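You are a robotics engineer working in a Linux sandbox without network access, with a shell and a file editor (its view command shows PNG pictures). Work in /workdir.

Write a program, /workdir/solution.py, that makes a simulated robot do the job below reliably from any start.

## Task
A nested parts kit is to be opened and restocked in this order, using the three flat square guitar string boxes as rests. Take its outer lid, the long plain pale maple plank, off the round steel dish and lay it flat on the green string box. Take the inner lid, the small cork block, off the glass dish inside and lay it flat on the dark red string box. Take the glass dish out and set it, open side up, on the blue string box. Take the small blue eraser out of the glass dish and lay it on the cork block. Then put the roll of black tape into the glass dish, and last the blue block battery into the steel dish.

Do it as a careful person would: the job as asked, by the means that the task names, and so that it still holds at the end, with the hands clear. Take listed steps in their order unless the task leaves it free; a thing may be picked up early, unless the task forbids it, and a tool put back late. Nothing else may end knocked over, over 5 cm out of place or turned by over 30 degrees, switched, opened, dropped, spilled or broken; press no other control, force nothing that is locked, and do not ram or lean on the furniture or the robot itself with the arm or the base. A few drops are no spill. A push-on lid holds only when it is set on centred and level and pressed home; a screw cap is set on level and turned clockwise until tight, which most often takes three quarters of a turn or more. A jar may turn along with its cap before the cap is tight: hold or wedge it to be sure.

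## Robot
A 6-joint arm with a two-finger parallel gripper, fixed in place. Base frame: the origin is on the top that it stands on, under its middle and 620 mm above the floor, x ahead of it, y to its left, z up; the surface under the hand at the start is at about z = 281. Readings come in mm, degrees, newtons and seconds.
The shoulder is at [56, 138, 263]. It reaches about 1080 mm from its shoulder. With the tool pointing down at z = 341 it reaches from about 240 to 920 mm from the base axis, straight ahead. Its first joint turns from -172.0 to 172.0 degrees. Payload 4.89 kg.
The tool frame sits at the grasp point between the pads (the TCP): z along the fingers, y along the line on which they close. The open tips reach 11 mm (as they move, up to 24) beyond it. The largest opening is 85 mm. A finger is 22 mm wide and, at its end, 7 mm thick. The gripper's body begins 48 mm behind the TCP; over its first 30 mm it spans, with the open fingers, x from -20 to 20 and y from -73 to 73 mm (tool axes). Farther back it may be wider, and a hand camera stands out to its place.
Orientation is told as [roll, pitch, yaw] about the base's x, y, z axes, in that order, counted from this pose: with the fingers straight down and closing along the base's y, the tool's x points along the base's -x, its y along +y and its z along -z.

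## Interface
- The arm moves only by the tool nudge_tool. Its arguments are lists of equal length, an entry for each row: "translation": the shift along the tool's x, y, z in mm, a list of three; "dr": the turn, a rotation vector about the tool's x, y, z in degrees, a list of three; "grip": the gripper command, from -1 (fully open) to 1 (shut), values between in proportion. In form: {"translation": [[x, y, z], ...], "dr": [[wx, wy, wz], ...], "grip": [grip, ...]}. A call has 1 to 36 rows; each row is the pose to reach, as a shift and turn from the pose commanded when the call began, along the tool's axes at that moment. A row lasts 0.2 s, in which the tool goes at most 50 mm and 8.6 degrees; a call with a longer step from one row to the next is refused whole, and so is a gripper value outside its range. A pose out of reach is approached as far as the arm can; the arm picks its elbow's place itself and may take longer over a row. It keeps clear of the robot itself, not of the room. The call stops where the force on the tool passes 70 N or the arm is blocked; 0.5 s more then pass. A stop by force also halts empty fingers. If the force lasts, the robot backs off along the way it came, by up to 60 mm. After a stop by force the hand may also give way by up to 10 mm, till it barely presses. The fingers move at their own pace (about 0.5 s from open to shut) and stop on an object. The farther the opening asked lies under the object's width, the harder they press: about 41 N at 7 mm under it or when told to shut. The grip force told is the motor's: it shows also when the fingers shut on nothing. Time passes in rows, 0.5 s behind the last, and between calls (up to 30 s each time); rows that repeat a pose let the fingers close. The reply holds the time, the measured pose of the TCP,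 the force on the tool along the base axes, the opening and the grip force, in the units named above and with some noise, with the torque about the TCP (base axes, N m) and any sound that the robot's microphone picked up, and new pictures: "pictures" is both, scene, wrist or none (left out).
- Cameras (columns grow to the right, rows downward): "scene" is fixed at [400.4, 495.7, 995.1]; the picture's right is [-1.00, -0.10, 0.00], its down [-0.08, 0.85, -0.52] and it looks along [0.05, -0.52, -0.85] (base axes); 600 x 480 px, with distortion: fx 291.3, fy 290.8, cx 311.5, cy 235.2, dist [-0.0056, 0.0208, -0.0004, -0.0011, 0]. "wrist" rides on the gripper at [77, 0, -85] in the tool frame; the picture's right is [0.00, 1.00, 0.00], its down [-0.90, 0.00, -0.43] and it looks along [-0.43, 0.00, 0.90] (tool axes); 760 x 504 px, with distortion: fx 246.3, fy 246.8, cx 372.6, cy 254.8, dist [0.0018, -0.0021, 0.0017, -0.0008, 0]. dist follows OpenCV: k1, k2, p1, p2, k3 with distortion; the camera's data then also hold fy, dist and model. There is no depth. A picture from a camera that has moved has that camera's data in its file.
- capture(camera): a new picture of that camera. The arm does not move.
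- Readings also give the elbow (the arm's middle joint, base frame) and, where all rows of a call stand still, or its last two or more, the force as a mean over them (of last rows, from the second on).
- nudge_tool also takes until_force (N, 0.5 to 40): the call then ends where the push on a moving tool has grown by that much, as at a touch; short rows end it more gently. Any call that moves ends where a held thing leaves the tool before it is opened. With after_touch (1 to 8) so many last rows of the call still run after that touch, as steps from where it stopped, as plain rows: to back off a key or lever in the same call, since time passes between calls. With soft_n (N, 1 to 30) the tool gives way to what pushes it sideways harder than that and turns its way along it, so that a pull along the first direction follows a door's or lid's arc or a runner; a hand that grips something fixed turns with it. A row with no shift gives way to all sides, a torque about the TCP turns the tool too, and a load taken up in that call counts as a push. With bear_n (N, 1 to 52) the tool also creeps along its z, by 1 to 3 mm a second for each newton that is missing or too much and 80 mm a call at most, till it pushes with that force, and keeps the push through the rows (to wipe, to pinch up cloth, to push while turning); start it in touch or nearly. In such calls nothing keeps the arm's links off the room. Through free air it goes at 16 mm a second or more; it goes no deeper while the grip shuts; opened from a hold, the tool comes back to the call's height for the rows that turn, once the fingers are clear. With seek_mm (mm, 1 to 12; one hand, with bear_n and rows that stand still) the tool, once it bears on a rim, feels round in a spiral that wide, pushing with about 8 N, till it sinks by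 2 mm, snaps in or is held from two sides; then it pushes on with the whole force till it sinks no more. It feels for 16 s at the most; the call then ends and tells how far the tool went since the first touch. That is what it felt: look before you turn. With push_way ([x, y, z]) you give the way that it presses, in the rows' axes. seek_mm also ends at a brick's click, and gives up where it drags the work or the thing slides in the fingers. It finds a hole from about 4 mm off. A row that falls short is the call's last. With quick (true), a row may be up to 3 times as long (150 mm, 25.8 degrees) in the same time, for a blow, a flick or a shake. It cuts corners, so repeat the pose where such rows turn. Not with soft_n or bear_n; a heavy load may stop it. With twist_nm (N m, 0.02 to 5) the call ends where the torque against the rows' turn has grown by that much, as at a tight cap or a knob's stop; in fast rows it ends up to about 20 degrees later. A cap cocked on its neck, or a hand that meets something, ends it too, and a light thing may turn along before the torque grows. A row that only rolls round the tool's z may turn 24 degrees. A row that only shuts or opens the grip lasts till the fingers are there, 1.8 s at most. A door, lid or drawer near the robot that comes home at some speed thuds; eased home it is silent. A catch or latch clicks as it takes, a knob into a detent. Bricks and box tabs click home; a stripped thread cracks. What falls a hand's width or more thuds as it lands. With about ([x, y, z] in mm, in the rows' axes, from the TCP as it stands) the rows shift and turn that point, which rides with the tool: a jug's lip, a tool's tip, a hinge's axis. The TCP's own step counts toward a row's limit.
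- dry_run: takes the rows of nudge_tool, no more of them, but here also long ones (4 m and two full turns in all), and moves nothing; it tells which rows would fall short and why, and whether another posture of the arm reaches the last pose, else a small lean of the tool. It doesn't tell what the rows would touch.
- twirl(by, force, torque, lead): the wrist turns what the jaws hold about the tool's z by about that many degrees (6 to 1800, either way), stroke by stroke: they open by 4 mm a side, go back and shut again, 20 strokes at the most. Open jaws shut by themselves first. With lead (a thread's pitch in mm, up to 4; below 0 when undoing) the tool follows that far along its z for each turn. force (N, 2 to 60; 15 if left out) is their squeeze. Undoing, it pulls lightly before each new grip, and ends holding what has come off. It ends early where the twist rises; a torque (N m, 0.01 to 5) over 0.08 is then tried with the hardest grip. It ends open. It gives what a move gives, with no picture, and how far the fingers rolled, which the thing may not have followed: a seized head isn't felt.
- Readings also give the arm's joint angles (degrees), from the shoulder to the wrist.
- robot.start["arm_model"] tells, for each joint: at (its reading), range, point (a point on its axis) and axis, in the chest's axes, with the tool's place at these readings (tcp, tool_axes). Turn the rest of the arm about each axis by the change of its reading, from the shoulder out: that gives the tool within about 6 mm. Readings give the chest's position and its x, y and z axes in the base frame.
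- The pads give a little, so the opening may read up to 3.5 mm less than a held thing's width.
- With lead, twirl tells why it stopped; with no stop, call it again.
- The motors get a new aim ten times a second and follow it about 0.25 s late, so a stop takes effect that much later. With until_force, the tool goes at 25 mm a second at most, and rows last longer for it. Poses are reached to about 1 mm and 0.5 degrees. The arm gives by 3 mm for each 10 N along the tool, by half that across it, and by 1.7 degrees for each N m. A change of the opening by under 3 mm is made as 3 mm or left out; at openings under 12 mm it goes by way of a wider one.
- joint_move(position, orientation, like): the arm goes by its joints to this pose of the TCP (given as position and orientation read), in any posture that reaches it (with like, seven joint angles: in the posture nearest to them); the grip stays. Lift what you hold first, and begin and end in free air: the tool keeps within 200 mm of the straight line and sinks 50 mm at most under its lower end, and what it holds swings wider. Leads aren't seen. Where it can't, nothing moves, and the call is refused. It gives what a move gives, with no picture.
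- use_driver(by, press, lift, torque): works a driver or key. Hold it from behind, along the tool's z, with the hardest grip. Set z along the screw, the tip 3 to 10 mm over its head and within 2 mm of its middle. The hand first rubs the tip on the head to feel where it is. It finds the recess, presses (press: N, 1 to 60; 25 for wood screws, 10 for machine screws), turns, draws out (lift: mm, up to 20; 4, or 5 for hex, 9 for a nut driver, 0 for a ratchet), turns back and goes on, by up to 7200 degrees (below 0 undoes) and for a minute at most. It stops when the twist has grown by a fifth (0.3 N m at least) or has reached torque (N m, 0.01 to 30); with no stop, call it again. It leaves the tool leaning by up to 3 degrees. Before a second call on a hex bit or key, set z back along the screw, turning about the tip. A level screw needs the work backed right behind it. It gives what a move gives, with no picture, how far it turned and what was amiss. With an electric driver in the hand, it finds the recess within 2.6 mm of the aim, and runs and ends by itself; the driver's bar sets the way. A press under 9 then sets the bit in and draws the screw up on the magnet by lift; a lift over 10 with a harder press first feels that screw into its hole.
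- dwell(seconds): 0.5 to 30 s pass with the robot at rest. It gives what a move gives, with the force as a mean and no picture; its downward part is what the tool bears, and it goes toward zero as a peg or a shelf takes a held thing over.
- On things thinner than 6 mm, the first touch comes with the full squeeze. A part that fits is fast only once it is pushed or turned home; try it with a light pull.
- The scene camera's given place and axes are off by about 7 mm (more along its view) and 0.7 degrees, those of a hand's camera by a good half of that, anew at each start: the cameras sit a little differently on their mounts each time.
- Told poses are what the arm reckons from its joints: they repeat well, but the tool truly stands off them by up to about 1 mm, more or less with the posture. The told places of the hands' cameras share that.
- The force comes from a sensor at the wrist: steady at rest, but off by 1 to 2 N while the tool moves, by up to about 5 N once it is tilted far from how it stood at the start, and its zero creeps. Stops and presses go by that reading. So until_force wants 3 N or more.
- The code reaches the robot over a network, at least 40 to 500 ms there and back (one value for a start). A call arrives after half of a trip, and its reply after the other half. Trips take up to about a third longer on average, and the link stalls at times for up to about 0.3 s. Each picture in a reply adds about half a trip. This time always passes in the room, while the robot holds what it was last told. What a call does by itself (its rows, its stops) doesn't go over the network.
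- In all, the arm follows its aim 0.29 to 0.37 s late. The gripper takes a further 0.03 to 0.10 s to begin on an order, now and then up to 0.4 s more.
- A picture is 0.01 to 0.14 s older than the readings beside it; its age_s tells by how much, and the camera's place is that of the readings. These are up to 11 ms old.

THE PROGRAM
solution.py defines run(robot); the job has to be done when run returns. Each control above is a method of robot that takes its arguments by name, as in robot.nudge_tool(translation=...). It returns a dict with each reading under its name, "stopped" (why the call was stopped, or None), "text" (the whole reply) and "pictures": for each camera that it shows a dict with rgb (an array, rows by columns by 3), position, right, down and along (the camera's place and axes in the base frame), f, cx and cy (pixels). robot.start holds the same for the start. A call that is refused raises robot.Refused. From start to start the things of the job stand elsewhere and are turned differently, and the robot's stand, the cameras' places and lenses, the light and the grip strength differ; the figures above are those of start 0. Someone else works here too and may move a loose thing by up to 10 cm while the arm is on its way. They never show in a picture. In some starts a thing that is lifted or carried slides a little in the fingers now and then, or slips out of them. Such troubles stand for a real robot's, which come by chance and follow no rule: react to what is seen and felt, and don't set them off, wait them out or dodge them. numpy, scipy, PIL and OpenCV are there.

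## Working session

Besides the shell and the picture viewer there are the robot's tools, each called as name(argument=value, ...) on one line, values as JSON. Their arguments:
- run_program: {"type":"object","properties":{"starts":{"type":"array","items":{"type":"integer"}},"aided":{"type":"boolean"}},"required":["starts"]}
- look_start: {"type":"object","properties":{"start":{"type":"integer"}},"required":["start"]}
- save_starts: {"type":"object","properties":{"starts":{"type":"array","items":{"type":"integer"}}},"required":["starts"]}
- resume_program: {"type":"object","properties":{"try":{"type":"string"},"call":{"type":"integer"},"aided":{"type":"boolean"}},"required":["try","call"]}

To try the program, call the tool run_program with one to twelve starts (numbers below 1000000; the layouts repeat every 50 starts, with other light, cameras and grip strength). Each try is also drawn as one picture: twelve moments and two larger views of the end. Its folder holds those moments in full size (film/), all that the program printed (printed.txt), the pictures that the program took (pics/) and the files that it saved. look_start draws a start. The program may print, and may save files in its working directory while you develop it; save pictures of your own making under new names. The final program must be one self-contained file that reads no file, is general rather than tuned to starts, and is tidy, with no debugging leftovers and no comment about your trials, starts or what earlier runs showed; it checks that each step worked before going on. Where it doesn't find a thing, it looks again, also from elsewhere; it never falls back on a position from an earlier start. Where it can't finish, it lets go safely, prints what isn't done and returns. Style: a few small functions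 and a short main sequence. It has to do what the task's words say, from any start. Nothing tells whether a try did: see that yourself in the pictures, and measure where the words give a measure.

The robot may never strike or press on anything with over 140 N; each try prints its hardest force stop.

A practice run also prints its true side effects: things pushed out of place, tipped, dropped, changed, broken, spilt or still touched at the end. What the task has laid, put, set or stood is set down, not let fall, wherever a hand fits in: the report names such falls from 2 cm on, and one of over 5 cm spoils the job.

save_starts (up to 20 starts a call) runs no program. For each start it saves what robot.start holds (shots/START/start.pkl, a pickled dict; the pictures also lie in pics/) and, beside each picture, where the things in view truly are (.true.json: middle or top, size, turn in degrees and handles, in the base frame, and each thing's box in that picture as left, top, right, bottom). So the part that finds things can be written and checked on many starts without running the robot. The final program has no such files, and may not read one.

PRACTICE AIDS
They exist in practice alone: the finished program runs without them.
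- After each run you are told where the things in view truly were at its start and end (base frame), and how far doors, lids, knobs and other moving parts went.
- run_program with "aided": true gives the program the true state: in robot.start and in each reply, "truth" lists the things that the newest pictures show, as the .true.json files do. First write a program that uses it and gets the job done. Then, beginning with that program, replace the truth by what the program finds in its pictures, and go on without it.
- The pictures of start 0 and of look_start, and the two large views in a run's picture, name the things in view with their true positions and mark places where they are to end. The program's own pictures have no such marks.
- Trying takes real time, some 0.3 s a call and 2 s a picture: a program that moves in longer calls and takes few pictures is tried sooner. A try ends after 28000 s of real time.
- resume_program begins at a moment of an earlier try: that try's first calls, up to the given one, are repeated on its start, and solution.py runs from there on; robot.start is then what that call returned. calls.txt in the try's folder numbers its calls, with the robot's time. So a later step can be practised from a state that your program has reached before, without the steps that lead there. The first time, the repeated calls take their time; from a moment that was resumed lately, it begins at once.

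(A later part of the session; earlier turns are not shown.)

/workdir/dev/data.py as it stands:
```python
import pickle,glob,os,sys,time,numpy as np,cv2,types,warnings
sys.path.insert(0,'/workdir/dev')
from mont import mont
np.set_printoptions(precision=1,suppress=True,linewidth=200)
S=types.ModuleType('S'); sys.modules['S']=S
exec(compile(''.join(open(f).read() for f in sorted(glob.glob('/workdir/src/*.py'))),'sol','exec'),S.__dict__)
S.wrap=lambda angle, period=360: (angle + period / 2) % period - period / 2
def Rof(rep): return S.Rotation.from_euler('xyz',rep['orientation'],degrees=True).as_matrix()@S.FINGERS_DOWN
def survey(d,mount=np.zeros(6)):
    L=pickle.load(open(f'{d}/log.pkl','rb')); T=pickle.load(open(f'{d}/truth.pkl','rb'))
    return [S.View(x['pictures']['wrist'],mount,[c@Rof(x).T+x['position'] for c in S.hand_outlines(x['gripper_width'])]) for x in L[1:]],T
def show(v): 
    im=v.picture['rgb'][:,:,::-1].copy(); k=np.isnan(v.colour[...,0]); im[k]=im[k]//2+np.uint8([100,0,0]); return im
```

```bash
cd /workdir && cat src/f_arm.py src/g_plan.py
```

```text
# ---------------------------------------------------------------- the arm

def fingertip(width):
    """How far the fingertips reach beyond the TCP at this opening."""
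    return np.interp(width, [0, 24, 40, 56, 66, 76, 85], [23.7, 23.8, 22.5, 19.5, 17.2, 14, 10.8])


def hand_hulls(width, pad=5):
    """Corner points, in the tool frame, of the parts of the hand that its camera sees."""
    tip, inner = fingertip(width) + pad, width / 2 - pad
    finger = list(product((inner, inner + 12 + 2 * pad), (tip, tip - 48)))
    linkage = [(inner, tip - 42), (inner + 36, tip - 46), (76, -68), (0, -62)]
    palm = list(product((0, 46), (-47, -64)))
    return [np.array([(x, side * y, z) for y, z in part for x in (-half - pad, half + pad)])
            for part, half in ((finger, 11), (linkage, 17), (palm, 15)) for side in (-1, 1)]


def hand_points(opening, width):
    """Points, in the tool frame, that fill the hand as it closes from the opening to the width."""
    tip, inner = fingertip(width), opening / 2
    finger = block((-11, 11), (0, 1), (-40, 0), step=8)
    finger[:, 1] *= 7 - 0.15 * finger[:, 2]
    half = np.vstack([finger + (0, inner, tip),
                      block((-22, 22), (0, inner + 30), (tip - 40, tip - 40)),
                      block((-22, 22), (inner + 30, 74), (-60, -60)),
                      block((-32, 32), (0, 44), (-42, -42)),
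                      block((-58, 100), (0, 22), (-66, -66)),
                      lattice((-58, 100), (0, 11, 22), (-80, -95, -115))])
    body = [42 * heading(np.arange(0, 360, 30)) - back * UP for back in range(80, 300, 25)]
    return np.vstack([half, half * (1, -1, 1), *body])


def posture(tcp, pointing):
    """For tool poses: the wrist's place, the shoulder's axis and the tool's x at zero spin."""
    wrist = tcp - HAND_LENGTH * pointing
    swing = np.degrees(np.arcsin(SIDE_OFFSET / np.maximum(apart(wrist, SHOULDER), SIDE_OFFSET)))
    across = heading(bearing(wrist - SHOULDER) - swing + 90)
    return wrist, across, unit(np.cross(across, pointing))


def overreach(room, tcp, pointing):
    """By about how much tool poses lie too far out: beyond the arm's length, or so far that
    the upper arm would come down on the bench's end."""
    wrist, across, back = posture(tcp, pointing)
    root = SHOULDER + SIDE_OFFSET * across
    way = wrist + WRIST_LINK * back - root
    stretch = length(way)
    bend = (UPPER_ARM ** 2 + stretch ** 2 - FOREARM ** 2) / (2 * UPPER_ARM * stretch)
    rise = np.arcsin(way[..., 2] / stretch) + np.arccos(bend.clip(-1, 1))
    rise = np.arctan2(np.sin(rise), np.cos(rise) * (np.cross(across, UP) @ room.along))
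    clearance = ((room.end - root @ room.along) * np.sin(rise)
                 - (room.bench - SHOULDER[2]) * np.cos(rise))
    return np.maximum(stretch - FULL_STRETCH, 1.5 * (UPPER_ARM_ROOM - clearance))


def spin(tcp, axes):
    """The angle of the arm's last joint."""
    zero = posture(tcp, axes[..., 2])[2]
    return -bearing(np.einsum("...i,...ij->...j", zero, axes))


def route(start, end):
    """Poses between two, on which the wrist goes straight and its last joint turns evenly."""
    spins = np.array([spin(*start), spin(*end)])
    count = 2 + int(max(length(end[0] - start[0]) / 25, np.ptp(spins) / 7,
                        length(end[1][:, 2] - start[1][:, 2]) * 10))
    for part in np.linspace(0, 1, count):
        straight = (1 - part) * start[1][:, 2] + part * end[1][:, 2]
        z = unit(straight)
        tcp = (1 - part) * start[0] + part * end[0] + HAND_LENGTH * (z - straight) * LEVEL
        x = turn(spins @ (1 - part, part) * z) @ posture(tcp, z)[2]
        yield tcp, np.stack([x, np.cross(z, x), z], -1)


@dataclass
class Hold:
    """How a thing sits in the hand: its foot and its axes in the tool frame."""
    thing: Thing
    foot: np.ndarray
    axes: np.ndarray
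    width: float
    opening: float

    @property
    def parting(self):
        """The opening with which the thing is let go."""
        return min(self.width + (8 if self.thing.bore else 15), WIDE_OPEN)

    def points(self):
        """Points on the thing, with room for it to sag in the fingers."""
        under, top = self.thing.body()
        return np.vstack([under - 0.7 * self.thing.bite * UP, top]) @ self.axes.T + self.foot


class Arm:
    def __init__(self, robot):
        self.robot, self.room = robot, Room()
        self.mount = np.zeros(6)
        self.opening = WIDE_OPEN
        self.hold = None
        self.outlooks = cycle([0, 25, -25])
        self.read(robot.start)

    def read(self, reply):
        self.tcp = np.array(reply["position"], float)
        turned = Rotation.from_euler("xyz", reply["orientation"], degrees=True)
        self.axes = turned.as_matrix() @ FINGERS_DOWN
        self.width = reply["gripper_width"]
        if self.hold:
            thing = self.hold.thing
            thing.foot = self.tcp + self.axes @ self.hold.foot
            thing.yaw = bearing(self.axes @ self.hold.axes[:, 0])
            if self.width < 0.55 * self.hold.width:
                self.hold = None
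                thing.foot[2] = self.room.support(thing)
                raise Setback(f"the {thing.name} slipped out of the fingers")

    def attainable(self, tcp, axes):
        """The pose, moved as far as is needed to be in reach and keep the arm off the board."""
        for _ in range(300):
            wrist = tcp - HAND_LENGTH * axes[:, 2]
            if overreach(self.room, tcp, axes[:, 2]) > 1:
                tcp = tcp - 2 * unit((wrist - SHOULDER) * (1, 1, 0.1))
            elif self.room.off_board(wrist) < WRIST_ROOM - 3:
                tcp = tcp + 2 * self.room.normal
            else:
                return tcp, axes
        raise Setback("the arm cannot get there")

    def follow(self, poses, pace=35, **options):
        """Goes through the poses and tells whether it got to the last."""
        rows = [(self.tcp, self.axes)]
        for tcp, axes in poses:
            last, facing = rows[-1]
            swing = turn_vector(facing.T @ axes)
            count = 1 + int(max(length(tcp - last) / pace, length(swing) / 8))
            rows += [(last + part * (tcp - last), facing @ turn(part * swing))
                     for part in np.arange(1, count + 1) / count]
        rows = rows[1:] + rows[-1:]
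        for first in range(0, len(rows), 36):
            batch = rows[first:first + 36]
            reply = self.robot.nudge_tool(
                translation=[((tcp - self.tcp) @ self.axes).tolist() for tcp, _ in batch],
                dr=[turn_vector(self.axes.T @ axes).tolist() for _, axes in batch],
                grip=[1 - 2 * self.opening / WIDE_OPEN] * len(batch), **options)
            self.read(reply)
            if reply["stopped"]:
                return False
        return True

    def shift(self, way, pace=20, **options):
        return self.follow([(self.tcp + way, self.axes)], pace, **options)

    def touch(self, way, force=4):
        """Goes that way slowly and tells whether it was stopped by a touch."""
        return not self.shift(way, pace=4, until_force=force)

    def set_fingers(self, opening):
        self.opening = float(min(opening, WIDE_OPEN))
        self.follow([(self.tcp, self.axes)] * 2)

    def travel(self, tcp, axes):
        """Goes to a pose, over whatever is in the way. A load is kept low and ends above it."""
        poses = [self.attainable(*pose) for pose in route((self.tcp, self.axes), (tcp, axes))]
        shape, but, floor = hand_points(self.width, self.width), (), self.room.bench + 95
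        if self.hold:
            shape, but, floor = np.vstack([shape, self.hold.points()]), [self.hold.thing], 0
        heights = []
        for place, facing in poses:
            lift = max(0, floor - place[2])
            while lift < 200 and self.room.gap(shape @ facing.T + place + (lift - 14) * UP,
                                               but, board=False).min() < 16:
                lift += 5
            heights.append(place[2] + lift)
        path = [(place * LEVEL + height * UP, facing)
                for (place, facing), height in zip(poses, ndimage.maximum_filter1d(heights, 3))]
        path += [] if self.hold else [(tcp, axes)]
        if not self.follow([self.attainable(*pose) for pose in path]):
            raise Setback("the arm was stopped on its way")

    def look(self):
        hulls = hand_hulls(self.width)
        if self.hold:
            hulls.append(self.hold.foot + 1.08 * (self.hold.points() - self.hold.foot))
        picture = self.robot.capture(camera="wrist")["pictures"]["wrist"]
        return View(picture, self.mount, [hull @ self.axes.T + self.tcp for hull in hulls])

    def look_from(self, tcp, axes):
        self.travel(tcp, axes)
        return self.look()


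# ---------------------------------------------------------------- planning

@dataclass
class Plan:
    """A tool pose that takes or leaves a thing; the price tells how awkward it is."""
    price: float = np.inf
    tcp: np.ndarray = None
    axes: np.ndarray = None
    hold: Hold = None
    thing: Thing = None

    def __lt__(self, other):
        return self.price < other.price


def crowding(gap):
    return np.where(gap < 2.5, np.inf, 90 * ramp(gap, 16, 0) ** 2)


def cheapest(room, tcp, axes, cost, shape, but=()):
    """The price and index of the best among those tool poses that the arm can take."""
    wrist, excess = tcp - HAND_LENGTH * axes[..., 2], overreach(room, tcp, axes[..., 2])
    twist = abs(spin(tcp, axes))
    allowed = ((excess < 0) & (twist < 172) & (apart(wrist, SHOULDER) > 230)
               & (room.off_board(wrist) > WRIST_ROOM))
    cost = np.where(allowed, cost + 0.03 * twist + 8 * ramp(excess, -38, 0), np.inf)
    best = (np.inf, 0)
    for i in np.argsort(cost)[:300]:
        if cost[i] >= best[0]:
            break
        best = min(best, (cost[i] + crowding(room.gap(shape @ axes[i].T + tcp[i], but).min()), i))
    return best


def leaning_poses(point, aims, yaw):
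    """Tool poses that have the point at one of the aims in the tool frame, and their costs."""
    choices = lattice(span(56, 7), span(56, 7), span(180, 30))
    axes = tilted(choices + yaw * UP) @ FINGERS_DOWN
    cost = 0.3 * length(choices * LEVEL) + 0.06 * abs(choices[:, 2])
    return (np.vstack([point - axes @ aim for aim in aims]), np.tile(axes, (len(aims), 1, 1)),
            np.tile(cost, len(aims)))


def plan_look(room, point, distance, yaw, other_eye=None):
    """A pose that shows the point from as nearly above as may be, well beside the other eye."""
    aims = lattice([35, 65], span(distance / 3, distance / 3), distance + np.array([0, 60, 150]))
    tcp, axes, cost = leaning_poses(point, aims, yaw)
    rays = tcp + axes @ CAMERA - point
    cost += 0.08 * length(rays) + 0.5 * abs(angle_between(rays, UP) - 8)
    if other_eye is not None:
        cost += 30 * ramp(angle_between(rays, other_eye - point), 26, 0)
    cost[tcp[:, 2] < room.bench + 90] = np.inf
    price, i = cheapest(room, tcp, axes, cost, hand_points(WIDE_OPEN, 0))
    return Plan(price, tcp[i], axes[i])


def plan_grasp(room, thing, side, pitch, by_wall):
    """The best grasp with that pitch, across the thing's width (side 0) or length (side 90).
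    Fingers that lean far out may stay shy of their full depth."""
    width = thing.size[0] / 2 - thing.bore if by_wall else thing.size[side == 0]
    opening = min(width + (16 if by_wall or width < 12 else 22), WIDE_OPEN)
    askew = np.interp(thing.size[0], [26, 36, 80], [45, 20, 0])
    twists = span(180, 10) if thing.bore else span(askew, 5)
    twist, roll, flip, shy = lattice(twists, [0] if by_wall else span(12, 6), [0, 180],
                                     np.arange(0, 0.8, 0.08) if abs(pitch) > 45 else [0]).T
    jaws = attitude(np.c_[thing.yaw + side + twist, roll, 0 * roll])
    tool = turn([0, pitch, 0]) @ turn(flip[:, None] * UP) @ FINGERS_DOWN
    corner, slant = 11 * abs(np.sin(np.radians(pitch))), abs(np.sin(np.radians(roll)))
    rise = np.maximum(thing.size[2] - thing.bite,
                      min(3, thing.size[2] / 4) + corner + (opening / 2 + 7) * slant)
    depth = thing.size[2] - rise + corner / 2 - slant * width / 2
    tips = np.c_[tool[:, 0, 2] * depth / 2, 0 * rise + by_wall * (thing.bore + width / 2), rise]
    tcp = tips - (fingertip(width) + shy * depth)[:, None] * tool[..., 2]
    cost = (abs(twist) * (not thing.bore) + 2 * abs(roll) + abs(pitch) * (2 if by_wall else 0.3)
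            + 20 * shy + 100 * shy ** 2 + side / 30)
    cost[depth < 0.6 * min(thing.bite, thing.size[2] - 1)] = np.inf
    for failed in thing.failed_grasps:
        cost += 20 * ramp(length(turn_vector(failed.T @ jaws @ tool)), 30, 0)
    pivot = (rise + thing.size[2])[:, None] / 2 * UP
    places = thing.foot + pivot + np.einsum("nij,nj->ni", jaws, tcp - pivot)
    price, i = cheapest(room, places, jaws @ tool, cost, hand_points(opening, width), [thing])
    opening += 0 if thing.bore else 0.15 * abs(twist[i])
    hold = Hold(thing, -tcp[i] @ tool[i], tool[i].T @ turn(-side * UP), width, opening)
    return Plan(price, places[i], jaws[i] @ tool[i], hold)


def resting_places(room, thing, target, reach, but=()):
    """Rows of x, y, z, yaw and cost: where on the target the thing has room."""
    offsets = lattice(span(reach, reach / 8), span(reach, reach / 8), [0])
    feet = target.seat(thing) + offsets[length(offsets) <= reach]
    rows = []
    for swing in span(93, 3) if thing.size[0] > 150 else span(180, 15):
        points = thing.body()[0] @ turn((thing.yaw + swing) * UP).T + feet[:, None]
        sunk = points + (1 - min(3, target.size[2])) * UP
        gap = np.minimum(room.gap(sunk, [thing, target, *but]), target.gap(points + UP)).min(1)
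        cost = crowding(gap) + 0.8 * apart(feet, target.foot) + 0.03 * abs(swing)
        rows.append(np.c_[feet, np.full(len(feet), thing.yaw + swing), cost][np.isfinite(cost)])
    return np.vstack(rows)


def plan_set_down(room, hold, places):
    """The best of the places for this hold. Near the board, a plank goes down edge first."""
    if not len(places):
        return Plan()
    index, roll = lattice(range(len(places)), span(26, 2) if hold.width > 60 else [0]).T
    places = places[index.astype(int)]
    flat = turn(places[:, 3:4] * UP)
    rolled = attitude(np.c_[places[:, 3], roll, 0 * roll])
    edge = -np.sign(roll)[:, None] * hold.width / 2
    axes = rolled @ hold.axes.T
    tcp = places[:, :3] + edge * (flat - rolled)[..., 1] - axes @ hold.foot
    price, i = cheapest(room, tcp, axes, places[:, 4] + 0.2 * abs(roll) + 0.03 * roll ** 2,
                        hand_points(hold.parting, hold.width), [hold.thing])
    return Plan(price, tcp[i], axes[i], hold,
                replace(hold.thing, foot=places[i, :3], yaw=places[i, 3]))


def plan_move(room, thing, target, reach=0, but=()):
    """The grasp and set-down that are best together; the latter bears the whole price."""
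    by_wall = bool(thing.bore) and room.kit.glass in (thing, target)
    places = resting_places(room, thing, target, reach + target.size[1] / 5, but)
    steepest = 6 if by_wall else 30 if thing.size[0] > 60 else 60
    grasps = [plan_grasp(room, thing, side, pitch, by_wall) for pitch in span(steepest, 6)
              for side in ([0, 90] if thing.size[0] < 50 else [0])]
    best = (Plan(), Plan())
    for grasp in sorted(grasps):
        if grasp.price + places[:, 4].min(initial=np.inf) < best[1].price:
            set_down = plan_set_down(room, grasp.hold, places)
            set_down.price += grasp.price
            best = (grasp, set_down) if set_down < best[1] else best
    return best


def free_patch(room, thing):
    """A bare patch of the bench for the thing, within easy reach and out of the plank's way."""
    points = np.float64(room.grid)
    handy = ((room.off_board(points) > WRIST_ROOM + 40) & (abs(apart(points, SHOULDER) - 600) < 210)
             & (apart(points, room.kit.green.foot) > 220))
    bare = ndimage.distance_transform_edt(np.pad(room.bare, 1))[1:-1, 1:-1] * room.CELL
    clear = np.minimum(room.gap(points + UP, [thing]), bare).clip(0, max(55, 0.55 * thing.size[0]))
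    merit = clear - 0.04 * apart(points, thing.foot)
    return Thing("bench", (20, 20, 0), foot=points[handy][merit[handy].argmax()])
```

```bash
cd /workdir && cat src/h_act.py; cat dev/hook.py; cat chk.sh
```

```text
# ---------------------------------------------------------------- looking

def look_at(arm, point, distance, yaw=None, other_eye=None):
    yaw = bearing(arm.axes[:, 1]) - 90 if yaw is None else yaw
    pose = plan_look(arm.room, point, distance, yaw, other_eye)
    return arm.look_from(pose.tcp, pose.axes) if pose.price < np.inf else arm.look()


def standoff(thing):
    return 80 + 0.45 * thing.size[0]


def look_around(arm, centre):
    """Pictures of the bench from high above the centre, each time from other places."""
    facing, change = turn(bearing(centre - SHOULDER) * UP), next(arm.outlooks)
    stations = [(-190, 70, 310, 0), (-190, -80, 310, 0), (-70, -80, 280, 0),
                (-90, -20, 270, -70), (-90, 20, 270, 70), (-40, 90, 270, 0)]
    return [arm.look_from(centre + facing @ place, facing @ turn(yaw * UP) @ FINGERS_DOWN)
            for *place, yaw in stations + change * np.array([1, 0, 1, 1])]


def look_along_board(arm, centre):
    """Pictures of the strip of bench between the centre and the back board."""
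    normal, along = arm.room.normal, arm.room.along
    corner = centre - arm.room.off_board(centre) * normal
    stations = np.arange(-230, 400, 100)
    return [look_at(arm, corner + station * along + out * normal, 200, bearing(normal) + yaw)
            for out, yaw, way in ((250, 60, 1), (110, 120, -1)) for station in stations[::way]]


def search(arm, thing):
    """Looks for a thing all over the bench."""
    centre = arm.room.on_bench(arm.room.kit.steel.foot)
    views = look_around(arm, centre) + look_along_board(arm, centre)
    if not arm.room.spot(thing, views, 620, around=centre):
        raise Setback(f"the {thing.name} was not found")


def locate(arm, thing):
    """Finds a thing from close by; where it is not seen, from farther off and then anywhere."""
    misses = 0
    for _ in range(7):
        if thing.foot is None or misses == 3:
            search(arm, thing)
            misses = 0
        place, distance = thing.top, standoff(thing) + 55 * misses
        yaw = bearing(place - SHOULDER) + 75 * (-1) ** misses if misses else None
        views = [look_at(arm, place, distance, yaw)]
        views.append(look_at(arm, place, distance, other_eye=views[0].eye))
        arm.room.track_stack(thing, views)
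        misses = 0 if arm.room.spot(thing, views, 130 + 50 * misses) else misses + 1
        if not misses and apart(place, thing.foot) < 35:
            return views
    raise Setback(f"the {thing.name} was not seen clearly")


def find_kit(arm):
    """Roughly where the kit stands: between the green and the red box. Until both are seen,
    the hand only turns about, above the bench and high up."""
    room, home = arm.room, arm.tcp
    boxes = [room.kit.green, room.kit.red]
    view = View(arm.robot.capture(camera="scene")["pictures"]["scene"])
    for yaw in (0, -60, 60, -120, 120, 0, None):
        middle = view.eye + view.axes[:, 2] * (room.bench - view.eye[2]) / view.axes[2, 2]
        found = [box.foot for box in boxes
                 if box.foot is not None or room.spot(box, [view], 650, middle, doubt=1.7)]
        if len(found) == 2:
            return np.mean(found, 0)
        if yaw is not None:
            place = np.mean([home, home, *found], 0) * LEVEL + home[2] * UP
            view = arm.look_from(place, turn((bearing(place - SHOULDER) + yaw) * UP) @ FINGERS_DOWN)
    raise Setback("the string boxes were not found")


def feel_bench(arm):
    """Takes the bench's height from a touch on the plank, which tops the closed kit."""
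    room, kit = arm.room, arm.room.kit
    arm.travel(kit.plank.top + 70 * UP, turn(bearing(kit.plank.top - SHOULDER) * UP) @ FINGERS_DOWN)
    arm.set_fingers(20)
    touched = arm.touch(-62 * UP)
    stack = kit.steel.floor + sum(thing.size[2] for thing in (kit.glass, kit.cork, kit.plank))
    bench = arm.tcp[2] - fingertip(arm.width) - stack - 0.6
    arm.shift(60 * UP)
    arm.set_fingers(WIDE_OPEN)
    if not touched:
        raise Setback("the maple plank was not felt where it was seen")
    room.bench = bench
    kit.plank.foot[2] = bench + stack - kit.plank.size[2]


def survey(arm):
    """Calibrates the hand camera and finds the bench, its back board, the kit and the clutter."""
    arm.room, arm.mount = Room(), np.zeros(6)
    room, kit = arm.room, arm.room.kit
    centre = find_kit(arm)
    views = look_around(arm, centre)
    arm.mount = calibrate(views, centre, arm.mount)
    if not room.spot(kit.plank, views, 260, around=centre + 50 * UP):
        raise Setback("the maple plank was not found")
    feel_bench(arm)
    centre = room.on_bench(kit.plank.foot)
    arm.mount = calibrate(views, centre, arm.mount)
    room.normal, room.offset = find_back_board(views, centre)
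    outward = (centre - SHOULDER) * LEVEL
    room.along = unit(outward - outward @ room.normal * room.normal)
    room.end = find_bench_end(views, room.on_bench(SHOULDER), room.along, room.normal)
    views += look_along_board(arm, centre)
    arm.mount = calibrate(views, centre, arm.mount)
    room.spot(kit.plank, views)
    if not room.spot(kit.steel, views, around=centre):
        raise Setback("the steel dish was not found")
    for thing in (kit.green, kit.red, kit.blue, kit.tape, kit.battery):
        room.spot(thing, views, 560, around=centre)
    for thing, under in ((kit.glass, kit.steel), (kit.cork, kit.glass)):
        thing.foot, thing.yaw = under.seat(thing), kit.plank.yaw
    room.map_clutter(views, centre - 120 * room.normal + 80 * room.along)
    return True


# ---------------------------------------------------------------- handling

def withdraw(arm):
    arm.touch(-25 * arm.axes[:, 2], force=8)
    arm.shift(-45 * arm.axes[:, 2])
    arm.set_fingers(WIDE_OPEN)


def approach(arm, grasp):
    """Brings the hand before a thing and looks whether it is still there; against glare,
    also from aside."""
    thing = grasp.hold.thing
    before, hover = thing.foot, grasp.tcp - standoff(thing) * grasp.axes[:, 2]
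    view = arm.look_from(hover, grasp.axes)
    seen = arm.room.spot(thing, [view])
    if not seen:
        aside = look_at(arm, thing.top, standoff(thing), other_eye=view.eye)
        seen = arm.room.spot(thing, [view, aside])
        arm.travel(hover, grasp.axes)
    if not seen or apart(before, thing.foot) > 8:
        raise Setback(f"the {thing.name} has moved")


def pick(arm, grasp):
    """Takes hold of a thing and lifts it a little."""
    hold, thing, ahead = grasp.hold, grasp.hold.thing, grasp.axes[:, 2]
    approach(arm, grasp)
    thing.failed_grasps += (grasp.axes,)
    arm.set_fingers(hold.opening)
    arm.follow([(grasp.tcp - 45 * ahead, grasp.axes)])
    beyond = 3 * (thing.size[2] < 8)
    if arm.touch(grasp.tcp + beyond * ahead - arm.tcp):
        if arm.tcp[2] > grasp.tcp[2] + min(4, thing.size[2] / 2):
            withdraw(arm)
            raise Setback(f"the fingers met something on their way to the {thing.name}")
        arm.shift(1.2 * UP)
    arm.set_fingers(0)
    if not 0.6 * hold.width < arm.width < hold.opening - 6:
        arm.set_fingers(hold.opening)
        withdraw(arm)
        raise Setback(f"the fingers missed the {thing.name}")
    arm.hold, thing.failed_grasps = hold, ()
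    arm.follow([arm.attainable(arm.tcp + 15 * UP, arm.axes)], pace=5)


def glance(arm, target, yaw):
    """Looks past the load, turned to that yaw, at the thing on which it is to go."""
    hold = arm.hold
    axes = turn(yaw * UP) @ hold.axes.T
    for side, back in ((0, 0), (70, 40), (-70, 40), (0, 110)):
        if hold.thing is arm.room.kit.plank:
            aside = heading(yaw + 90)
            way = (aside * np.sign(aside @ arm.room.normal) * (135 + back) + side * heading(yaw)
                   + (50 + back) * UP)
        else:
            way = -axes @ (78, side, 60 + 0.4 * target.size[0] + back)
        if arm.room.spot(target, [arm.look_from(target.top + way, axes)]):
            return
    raise Setback(f"the {target.name} was not found")


def let_go(arm):
    opening, arm.hold = arm.hold.parting, None
    arm.set_fingers(opening)
    withdraw(arm)


def set_down(arm, target):
    """Lowers the load onto the target until it bears, and lets go."""
    room, hold, thing = arm.room, arm.hold, arm.hold.thing
    for looked in (False, True):
        plan = plan_set_down(room, hold, resting_places(room, thing, target, target.size[1] / 4))
        if plan.price == np.inf:
            raise Setback(f"there is no room for the {thing.name} on the {target.name}")
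        if target.colour and not looked:
            glance(arm, target, plan.thing.yaw)
    arm.travel(plan.tcp, plan.axes)
    if not arm.touch(plan.tcp - 25 * UP - arm.tcp) or arm.tcp[2] > plan.tcp[2] + thing.bite + 4:
        arm.shift(25 * UP)
        raise Setback(f"the {thing.name} did not come to rest on the {target.name}")
    let_go(arm)
    thing.foot, thing.yaw = plan.thing.foot, plan.thing.yaw


def slide(arm, thing, way):
    """Draws a flat thing along under the fingertips."""
    tcp, axes, cost = leaning_poses(thing.top + 12 * UP, [fingertip(20) * UP], bearing(way))
    price, i = cheapest(arm.room, tcp, axes, cost, hand_points(20, 20), [thing])
    if price == np.inf:
        raise Setback(f"the {thing.name} is out of reach")
    arm.travel(tcp[i] - 80 * axes[i, :, 2], axes[i])
    arm.set_fingers(20)
    if arm.touch(tcp[i] - arm.tcp) or arm.touch(-16 * UP):
        pressed = arm.tcp - 1.5 * UP
        arm.follow([(pressed, arm.axes), arm.attainable(pressed + way, arm.axes)], pace=4)
    withdraw(arm)


def move(arm, thing, target):
    """Moves a thing onto a target; by way of the bare bench if no one grasp will do."""
    arm.room.unclutter([thing])
    grasp, plan = plan_move(arm.room, thing, target)
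    if plan.price == np.inf:
        target = free_patch(arm.room, thing)
        grasp, plan = plan_move(arm.room, thing, target)
    if plan.price == np.inf:
        raise Setback(f"the {thing.name} is out of reach")
    pick(arm, grasp)
    set_down(arm, target)


def make_room(arm):
    """Where the plank has no room on the green box, sets a small thing aside or draws the
    box out a little, within its leeway. Tells whether it did."""
    room, kit = arm.room, arm.room.kit
    locate(arm, kit.green)
    direct = plan_move(room, kit.plank, kit.green)[1]
    if direct.price < 55:
        return False
    for but, bother in (((), 15), ((kit.tape, kit.battery), 25)):
        plan = plan_move(room, kit.plank, kit.green, room.leeway, but)[1]
        if plan.price - 0.5 * room.leeway + bother < min(direct.price, 100):
            break
    else:
        return False
    for thing in but:
        if thing.foot is not None and plan.thing.outside(thing.hull()).min() < 12:
            locate(arm, thing)
            move(arm, thing, free_patch(room, thing))
            return True
    before, way = kit.green.foot, (plan.thing.foot - kit.green.foot) * LEVEL
    if min(length(way), room.leeway) < 8:
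        return False
    slide(arm, kit.green, way * min(1, room.leeway / length(way)))
    locate(arm, kit.green)
    room.leeway = max(0, room.leeway - max(10, apart(before, kit.green.foot)))
    return True


# ---------------------------------------------------------------- the job

def insist(arm, action, *things, attempts=14):
    """Repeats an action until it reports success, and tells whether it did."""
    for _ in range(attempts):
        try:
            if action(arm, *things):
                return True
        except (Setback, arm.robot.Refused) as setback:
            print(f"Setback: {setback}.")
    return False


def work_at(arm, thing, target):
    """Looks whether the thing rests on its target; if not, makes one move toward that."""
    room, kit = arm.room, arm.room.kit
    if arm.hold:
        set_down(arm, free_patch(room, arm.hold.thing))
        locate(arm, target)
    if thing is kit.eraser and thing.foot is None:
        thing.foot = kit.glass.seat(thing)
    views = locate(arm, thing)
    if target.foot is None or apart(thing.foot, target.foot) < 60 and not room.spot(target, views):
        locate(arm, target)
    if thing.rests_on(target):
        return True
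    if thing is not kit.plank or not make_room(arm):
        move(arm, thing, target)
    return False


def stand_clear(arm):
    """Puts down what the hand still holds, on the bare bench if it can, and raises the hand."""
    try:
        if arm.hold:
            set_down(arm, free_patch(arm.room, arm.hold.thing))
    finally:
        if arm.hold:
            arm.touch(-250 * UP)
            let_go(arm)
    return arm.follow([arm.attainable(arm.room.on_bench(arm.tcp) + 260 * UP, arm.axes)])


def run(robot):
    arm = Arm(robot)
    surveyed = insist(arm, survey, attempts=3)
    undone = steps = arm.room.kit.steps()
    if surveyed:
        undone = list(dropwhile(lambda step: insist(arm, work_at, *step), steps))
    if not undone:
        undone = [step for step in steps[:-1] if not insist(arm, work_at, *step, attempts=4)]
    insist(arm, stand_clear, attempts=2)
    for thing, target in undone:
        print(f"Not done: the {thing.name} was not seen to rest on the {target.name}.")


# ======================= dev hook
import pickle as _pk, time as _tm, traceback as _tb, copy as _cp
_NAMES={'maple plank':'maple blank','cork block':'cork sanding block','glass dish':'glass dish','eraser':'blue fret eraser','tape':'black insulating tape','battery':'block battery','steel dish':'steel parts dish','green box':'green string box','red box':'red string box','blue box':'blue string box'}
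_T={}; _SP=[]; _ST={'call':0,'pic':0,'clock':0}; _LOG=open('dev.txt','w',buffering=1); _VW={}
np.set_printoptions(precision=1,suppress=True,linewidth=200)
def wrap(angle, period=360): return (angle + period / 2) % period - period / 2
def _log(*a): print('[%d]'%_ST['call'],*a,file=_LOG)
class _Proxy:
    def __init__(s,r): s.r=r; s.start=r.start; s.Refused=r.Refused; s.take(r.start)
    def take(s,rep):
        tr=rep.get('truth')
        for t in (tr['things'] if isinstance(tr,dict) else tr or []): _T[t['name']]=t
        _ST['clock']=rep.get('clock',_ST['clock'])
        return rep
    def nudge_tool(s,**k):
        _ST['call']+=1; rep=s.take(s.r.nudge_tool(**k))
        if rep['stopped'] or 'until_force' in k or len(k['grip'])==3 or 'hear' in rep['text'] or 'sound' in rep['text']:
            _log('   nudge',len(k['grip']),k.get('until_force',''),rep['position'],rep['orientation'],'F',rep['contact_force'],'w',rep['gripper_width'],(rep['stopped'] or '')[:110],{a:b for a,b in rep.items() if 'sound' in a or 'hear' in a} or '')
        return rep
    def capture(s,**k):
        _ST['call']+=1; rep=s.take(s.r.capture(**k))
        for p in rep['pictures'].values():
            p['id']=_ST['call']; cv2.imwrite('v%03d.png'%p['id'],p['rgb'][:,:,::-1])
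        return rep
_vinit=View.__init__
def _vi(s,picture,mount=np.zeros(6),hiding=()):
    _vinit(s,picture,mount,hiding)
    if 'id' in picture: _VW[picture['id']]=({k:v for k,v in picture.items() if k!='rgb'},[np.float32(h) for h in hiding],_cp.deepcopy(_T))
View.__init__=_vi
def _state(kit): return {k:(t.size,None if t.foot is None else t.foot.copy(),t.yaw) for k,t in vars(kit).items()}
_bf=Room.match
def _mt(*a,**k):
    r=_bf(*a,**k); _ST['fit']=r; return r
Room.match=_mt
_spot=Room.spot
def _sp(room,thing,views,reach=130,around=None,**kw):
    st=_state(room.kit); ok=_spot(room,thing,views,reach,around,**kw); t=_T.get(_NAMES[thing.name]); sc,raw=_ST['fit']
    _SP.append(dict(name=thing.name,state=st,views=[v.picture.get('id') for v in views],reach=reach,around=around,truth=t,mount=_ST['arm'].mount,bench=room.bench,call=_ST['call']))
    e=''
    if t and thing.foot is None: e='BAD'
    elif t:
        tf=np.array([*t['centre'][:2],t['foot_top_z'][0]]); e='err %s yaw %.0f tilt %s'%(thing.foot-tf,0 if thing.bore else wrap(thing.yaw-t['yaw'],90 if thing.size[0]==thing.size[1] else 180),t['tilt'])
        if apart(thing.foot,tf)>4 or not ok or abs(thing.foot[2]-tf[2])>3: e+=' BAD'
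    _log('spot',thing.name,len(views),ok,'%.2f'%sc,thing.foot,'%.0f'%thing.yaw,thing.size,e)
    if _TRUTH and t and 'BAD' in e:
        thing.foot=tf; thing.yaw=t['yaw']; thing.size=st[[k for k,x in vars(room.kit).items() if x is thing][0]][0]; return True
    return ok
Room.spot=_sp
def _wrap(name,show):
    f=globals()[name]
    def g(*a,**k):
        t=_tm.time()
        try: r=f(*a,**k)
        except Setback as e:
            _log(name,'SETBACK',e); raise
        _log(name,show(a,r),'(%.1fs)'%(_tm.time()-t)); return r
    globals()[name]=g
def _pl(p): return 'none' if p.tcp is None else '%.0f %s lean %.0f spin %.0f %s'%(p.price,p.tcp,np.degrees(np.arccos(min(1,-p.axes[2,2]))),spin(p.tcp,p.axes),'' if p.thing is None else '-> %s %.0f'%(p.thing.foot,p.thing.yaw))
_wrap('plan_move',lambda a,r:'%s>%s %s: %s | %s'%(a[1].name,a[2].name,[len(x) if isinstance(x,tuple) else x for x in a[3:]],_pl(r[0]),_pl(r[1])))
_wrap('calibrate',lambda a,r:r); _wrap('find_back_board',lambda a,r:'%.1f %.1f'%(bearing(r[0]),a[1]@r[0]-r[1])); _wrap('feel_bench',lambda a,r:a[0].room.bench)
for _n in ('pick','set_down','slide','survey'): _wrap(_n,lambda a,r:'done')
_wrap('work_at',lambda a,r:'%s %s'%(a[1].name,r)); _wrap('find_bench_end',lambda a,r:r)
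_ai=Arm.__init__
def _ain(s,*a): _ST['arm']=s; _ai(s,*a)
Arm.__init__=_ain
_run=run
def run(robot):
    t=_tm.time()
    try: _run(_Proxy(robot))
    except Exception: print(_tb.format_exc()[-400:])
    r=_ST['arm'].room
    _pk.dump(dict(spots=_SP,views=_VW,room=(r.bench,r.normal,r.offset,r.grid,r.heights),end=_state(r.kit)),open('dev.pkl','wb'))
    _log('end clock',_ST['clock'],'real %.0f'%(_tm.time()-t))
#!/bin/sh
cd /workdir; date +%T; for d in runs/$1*; do echo "== $d $(tail -1 $d/dev.txt)"; grep -E "BAD|work_at SETBACK|survey SETB|blocked" $d/dev.txt | grep -v "^.1\] spot.*True" | cut -c1-150 | head -${2:-10}; done
```

```bash
cd /workdir/dev && cat t15.py rm.py ed.py; cat ev.py | head -70; grep -l "slipped" ../runs/0*/printed.txt | head -40
```

```text
import sys; args=sys.argv[1:]; sys.argv=sys.argv[:1]
from ev import *
for a in args:
    r,calls=a.split(':'); d='/workdir/runs/'+r.replace('_','_start'); D,view=load(d)
    for s in D['spots']:
        if str(s['call']) in calls.split(','):
            room,th=setup(D,s); th.dropped=True; vs=[view(k,s['mount']) for k in s['views']]; t0=time.time(); sc,f=room.match(th,vs,s['reach']); t=s['truth']
            print(r,s['call'],th.name,'%.2f'%sc,f.pose,'err',f.foot+f.axes[:,2]*f.size[2]/2-t['centre'],'tilt %.0f'%np.hypot(*f.tilt),t['tilt'],'%.1fs'%(time.time()-t0))
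from data import *
def room_at(d,call):
    d='/workdir/runs/'+d; P=pickle.load(open(d+'/dev.pkl','rb')); room=S.Room()
    room.bench,room.normal,room.offset,room.grid,room.heights=P['room']
    s=[s for s in P['spots'] if s['call']>=call][0]
    for k,(size,foot,yaw) in s['state'].items():
        t=getattr(room.kit,k); t.foot=None if foot is None else foot.copy(); t.yaw=yaw; t.size=size
    o=(room.kit.steel.foot-S.SHOULDER)*S.LEVEL; room.along=S.unit(o-o@room.normal*room.normal)
    room.end=float([l for l in open(d+'/dev.txt') if 'find_bench_end' in l][-1].split()[2]); room.unclutter([])
    room.bare=np.ones(room.heights.shape,bool)
    return room,P
class Fake:
    Refused=KeyError
    def __init__(s,p,o,w): s.start=dict(position=p,orientation=o,gripper_width=w)
def arm_at(room,p,o,w):
    a=S.Arm(Fake(p,o,w)); a.room=room; a.path=[]
    def follow(poses,*x,**k):
        a.path+=poses; a.tcp,a.axes=poses[-1]; return True
    a.follow=follow; return a
import glob
def rep(a,b,n=1):
    hits=[f for f in sorted(glob.glob('/workdir/src/*.py')) if a in open(f).read()]
    assert len(hits)==1 and (open(hits[0]).read().count(a)==n),(a[:60],hits)
    s=open(hits[0]).read(); open(hits[0],'w').write(s.replace(a,b))
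def fn(name,new):
    """replace a top-level function"""
    import re
    for f in sorted(glob.glob('/workdir/src/*.py')):
        s=open(f).read(); m=re.search(r'^def %s\(.*?(?=\n\n\n|\n\Z)'%name,s,re.S|re.M)
        if m: open(f,'w').write(s[:m.start()]+(new.strip('\n')+s[m.end():] if new else s[m.end()+3:])); return
    raise KeyError(name)
from data import *
import collections,copy
from multiprocessing import Pool
def expose(im):
    g=os.environ.get('GAIN')
    return np.uint8(np.clip(im*np.float32(eval(g)),0,255)) if g else im
def load(d):
    D=pickle.load(open(d+'/dev.pkl','rb')); C={}
    def view(k,mount):
        if k not in C:
            p,h,T=D['views'][k]; C[k]=S.View(dict(p,rgb=expose(cv2.imread(f'{d}/v{k:03d}.png')[:,:,::-1])),mount,h)
        C[k].remount(mount); return C[k]
    return D,view
def setup(D,s):
    room=S.Room(); room.bench=s['bench']; room.grid=None if s['state']['glass'][1] is None else 1
    for k,(size,foot,yaw) in s['state'].items():
        t=getattr(room.kit,k); t.foot=None if foot is None else foot.copy(); t.yaw=yaw
        if max(size)<50 and 48 not in size: t.size=size
    th=[t for t in vars(room.kit).values() if t.name==s['name']][0]
    if s.get('around') is not None: th.foot=s['around']
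    return room,th
def work(d):
    D,view=load(d); out=[]; M=pickle.load(open('/workdir/dev/mounts.pkl','rb')).get(d)
    for s in D['spots']:
        if not s['truth'] or (NAME and not any(n in s['name'] for n in NAME.split(','))) or None in s['views'] or not D['views'][s['views'][0]][1]: continue
        room,th=setup(D,s); t=s['truth']; tf=np.array([*t['centre'][:2],t['foot_top_z'][0]])
        vs=[view(k,s['mount'] if M is None else M) for k in s['views']]; t0=time.time()
        sc,f=room.match(th,vs,s['reach']); e=f.foot-tf
        ey=0 if th.bore else S.wrap(f.yaw-t['yaw'],90 if th.size[0]==th.size[1] else 180)
        t1=time.time()-t0; fs=0
        if os.environ.get('FP') and len(vs)<3:
            tr=S.replace(th,foot=tf,yaw=t['yaw']); h=tr.hull(); h=h.mean(0)+1.15*(h-h.mean(0)); ws=[copy.copy(v) for v in vs]
            for w in ws: w.colour=w.hide(w.colour.copy(),[h])
            fs=room.match(th,ws,230)[0]
        out.append((d[-11:],s['call'],th.name,min(len(vs),3),sc,e,ey,f.size,t['tilt'],t1,fs))
    return out
NAME=sys.argv[1].strip('-') if len(sys.argv)>1 else ''
if __name__=='__main__':
    cv2.setNumThreads(1)
    ds=sorted(sum([glob.glob('/workdir/runs/'+a+'*') for a in sys.argv[2:]],[]))
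    with Pool(2) as p: R=sum(p.map(work,ds,1),[])
    G=collections.defaultdict(list)
    for r in R:
        if np.hypot(*r[5][:2])>4 or abs(r[5][2])>3 or abs(r[6])>10: print('BAD',*r[:4],'%.2f'%r[4],r[5],'%.0f'%r[6],*r[7:9])
        else: G[r[2:4]].append(r)
    for k,g in sorted(G.items()):
        sc=[r[4] for r in g]; lo=g[int(np.argmin(sc))]; e=[np.hypot(*r[5][:2]) for r in g]
        print('%-12s %d n%-3d score min %.2f (%s %d) med %.2f  err mean %.1f max %.1f yaw %.1f  t %.1f FP %.2f'%(*k,len(g),min(sc),*lo[:2],np.median(sc),np.mean(e),max(e),max(abs(r[6]) for r in g),np.mean([r[9] for r in g]),max(r[10] for r in g)))
../runs/012_start4/printed.txt
../runs/020_start38/printed.txt
../runs/021_start106/printed.txt
../runs/021_start79/printed.txt
../runs/021_start85/printed.txt
```

```bash
cd /workdir && for f in $(grep -l "slipped" runs/0*/printed.txt); do echo "$f: $(grep slipped $f | tr '\n' ' ')"; done; ls runs | wc -l; sed -n '/^\[10[0-9]\]/,/^\[13[0-9]\]/p' runs/021_start79/dev.txt | head -50 | cut -c1-200
```

```text
runs/012_start4/printed.txt: Trying again: the eraser slipped out of the fingers. Trying again: the tape slipped out of the fingers. 
runs/020_start38/printed.txt: Setback: the cork block slipped out of the fingers. 
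runs/021_start106/printed.txt: Setback: the battery slipped out of the fingers. 
runs/021_start79/printed.txt: Setback: the glass dish slipped out of the fingers. 
runs/021_start85/printed.txt: Setback: the eraser slipped out of the fingers. 
101
[102] spot glass dish 2 True 0.33 [679.3 198.7 294.8] 0 (84, 84, 24) err [-0.7 -0.3 -0.2] yaw 0 tilt 0
[102] plan_move glass dish>blue box []: 20 [648.4 172.8 325.5] lean 0 spin 54  | 25 [459.1 274.2 320.5] lean 0 spin -162 -> [459.1 234.  289.8] 0 (0.2s)
[104] spot glass dish 1 True 0.27 [679.  198.7 294.8] 0 (84, 84, 24) err [-1.  -0.3 -0.2] yaw 0 tilt 0
[105]    nudge 3  [648.5, 172.6, 443.5] [0.0, 0.0, -50.0] F [0.3, -0.6, -0.6] w 19.5  
[107]    nudge 13 4 [648.1, 172.7, 325.4] [0.0, 0.0, -50.0] F [-0.3, 0.0, 0.2] w 19.5  
[108]    nudge 3  [648.5, 173.0, 326.1] [0.3, 0.0, -50.0] F [-1.0, -0.3, 2.9] w 4.3  
[109] pick done (20.0s)
[110]    nudge 9  [538.2, 226.9, 389.6] [0.0, -0.3, -5.6] F [0.2, -0.4, -0.1] w 0.0 stopped in row 9: the held thing left the tool; the commanded pose is now the measured one 
[110] set_down SETBACK the glass dish slipped out of the fingers
[110] work_at SETBACK the glass dish slipped out of the fingers
[114] spot glass dish 2 False 0.05 [542.3 266.9 280.8] 174 (84, 84, 24) err [-56.7  18.9  14.8] yaw 0 tilt 50 BAD
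[118] spot glass dish 2 False 0.04 [542.3 266.9 280.8] 174 (84, 84, 24) err [-56.7  18.9  14.8] yaw 0 tilt 50 BAD
[122] spot glass dish 2 False 0.05 [542.3 266.9 280.8] 174 (84, 84, 24) err [-56.7  18.9  14.8] yaw 0 tilt 50 BAD
[164] spot glass dish 20 False 0.07 [542.3 266.9 280.8] 174 (84, 84, 24) err [-56.7  18.9  14.8] yaw 0 tilt 50 BAD
[164] work_at SETBACK the glass dish was not found
[168] spot glass dish 2 False 0.06 [542.3 266.9 280.8] 174 (84, 84, 24) err [-56.7  18.9  14.8] yaw 0 tilt 50 BAD
[172] spot glass dish 2 False 0.04 [542.3 266.9 280.8] 174 (84, 84, 24) err [-56.7  18.9  14.8] yaw 0 tilt 50 BAD
[176] spot glass dish 2 False 0.05 [542.3 266.9 280.8] 174 (84, 84, 24) err [-56.7  18.9  14.8] yaw 0 tilt 50 BAD
[218] spot glass dish 20 False 0.05 [542.3 266.9 280.8] 174 (84, 84, 24) err [-56.7  18.9  14.8] yaw 0 tilt 50 BAD
[218] work_at SETBACK the glass dish was not found
[222] spot glass dish 2 False 0.06 [542.3 266.9 280.8] 174 (84, 84, 24) err [-56.7  18.9  14.8] yaw 0 tilt 50 BAD
[226] spot glass dish 2 False 0.04 [542.3 266.9 280.8] 174 (84, 84, 24) err [-56.7  18.9  14.8] yaw 0 tilt 50 BAD
[230] spot glass dish 2 False 0.03 [542.3 266.9 280.8] 174 (84, 84, 24) err [-56.7  18.9  14.8] yaw 0 tilt 50 BAD
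[272] spot glass dish 20 False 0.14 [542.3 266.9 280.8] 174 (84, 84, 24) err [-56.7  18.9  14.8] yaw 0 tilt 50 BAD
[272] work_at SETBACK the glass dish was not found
[276] spot glass dish 2 False 0.07 [542.3 266.9 280.8] 174 (84, 84, 24) err [-56.7  18.9  14.8] yaw 0 tilt 50 BAD
[280] spot glass dish 2 False 0.04 [542.3 266.9 280.8] 174 (84, 84, 24) err [-56.7  18.9  14.8] yaw 0 tilt 50 BAD
[284] spot glass dish 2 False 0.05 [542.3 266.9 280.8] 174 (84, 84, 24) err [-56.7  18.9  14.8] yaw 0 tilt 50 BAD
[326] spot glass dish 20 False 0.07 [542.3 266.9 280.8] 174 (84, 84, 24) err [-56.7  18.9  14.8] yaw 0 tilt 50 BAD
[326] work_at SETBACK the glass dish was not found
[330] spot glass dish 2 False 0.07 [542.3 266.9 280.8] 174 (84, 84, 24) err [-56.7  18.9  14.8] yaw 0 tilt 50 BAD
[334] spot glass dish 2 False 0.04 [542.3 266.9 280.8] 174 (84, 84, 24) err [-56.7  18.9  14.8] yaw 0 tilt 50 BAD
[338] spot glass dish 2 False 0.05 [542.3 266.9 280.8] 174 (84, 84, 24) err [-56.7  18.9  14.8] yaw 0 tilt 50 BAD
[380] spot glass dish 20 False 0.06 [542.3 266.9 280.8] 174 (84, 84, 24) err [-56.7  18.9  14.8] yaw 0 tilt 50 BAD
[380] work_at SETBACK the glass dish was not found
[384] spot glass dish 2 False 0.07 [542.3 266.9 280.8] 174 (84, 84, 24) err [-56.7  18.9  14.8] yaw 0 tilt 50 BAD
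[388] spot glass dish 2 False 0.03 [542.3 266.9 280.8] 174 (84, 84, 24) err [-56.7  18.9  14.8] yaw 0 tilt 50 BAD
[392] spot glass dish 2 False 0.05 [542.3 266.9 280.8] 174 (84, 84, 24) err [-56.7  18.9  14.8] yaw 0 tilt 50 BAD
[434] spot glass dish 20 False 0.11 [542.3 266.9 280.8] 174 (84, 84, 24) err [-56.7  18.9  14.8] yaw 0 tilt 50 BAD
[434] work_at SETBACK the glass dish was not found
[438] spot glass dish 2 False 0.06 [542.3 266.9 280.8] 174 (84, 84, 24) err [-56.7  18.9  14.8] yaw 0 tilt 50 BAD
[442] spot glass dish 2 False 0.04 [542.3 266.9 280.8] 174 (84, 84, 24) err [-56.7  18.9  14.8] yaw 0 tilt 50 BAD
[446] spot glass dish 2 False 0.03 [542.3 266.9 280.8] 174 (84, 84, 24) err [-56.7  18.9  14.8] yaw 0 tilt 50 BAD
[488] spot glass dish 20 False 0.07 [542.3 266.9 280.8] 174 (84, 84, 24) err [-56.7  18.9  14.8] yaw 0 tilt 50 BAD
[488] work_at SETBACK the glass dish was not found
[492] spot glass dish 2 False 0.06 [542.3 266.9 280.8] 174 (84, 84, 24) err [-56.7  18.9  14.8] yaw 0 tilt 50 BAD
[496] spot glass dish 2 False 0.04 [542.3 266.9 280.8] 174 (84, 84, 24) err [-56.7  18.9  14.8] yaw 0 tilt 50 BAD
[500] spot glass dish 2 False 0.05 [542.3 266.9 280.8] 174 (84, 84, 24) err [-56.7  18.9  14.8] yaw 0 tilt 50 BAD
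[542] spot glass dish 20 False 0.06 [542.3 266.9 280.8] 174 (84, 84, 24) err [-56.7  18.9  14.8] yaw 0 tilt 50 BAD
[542] work_at SETBACK the glass dish was not found
```

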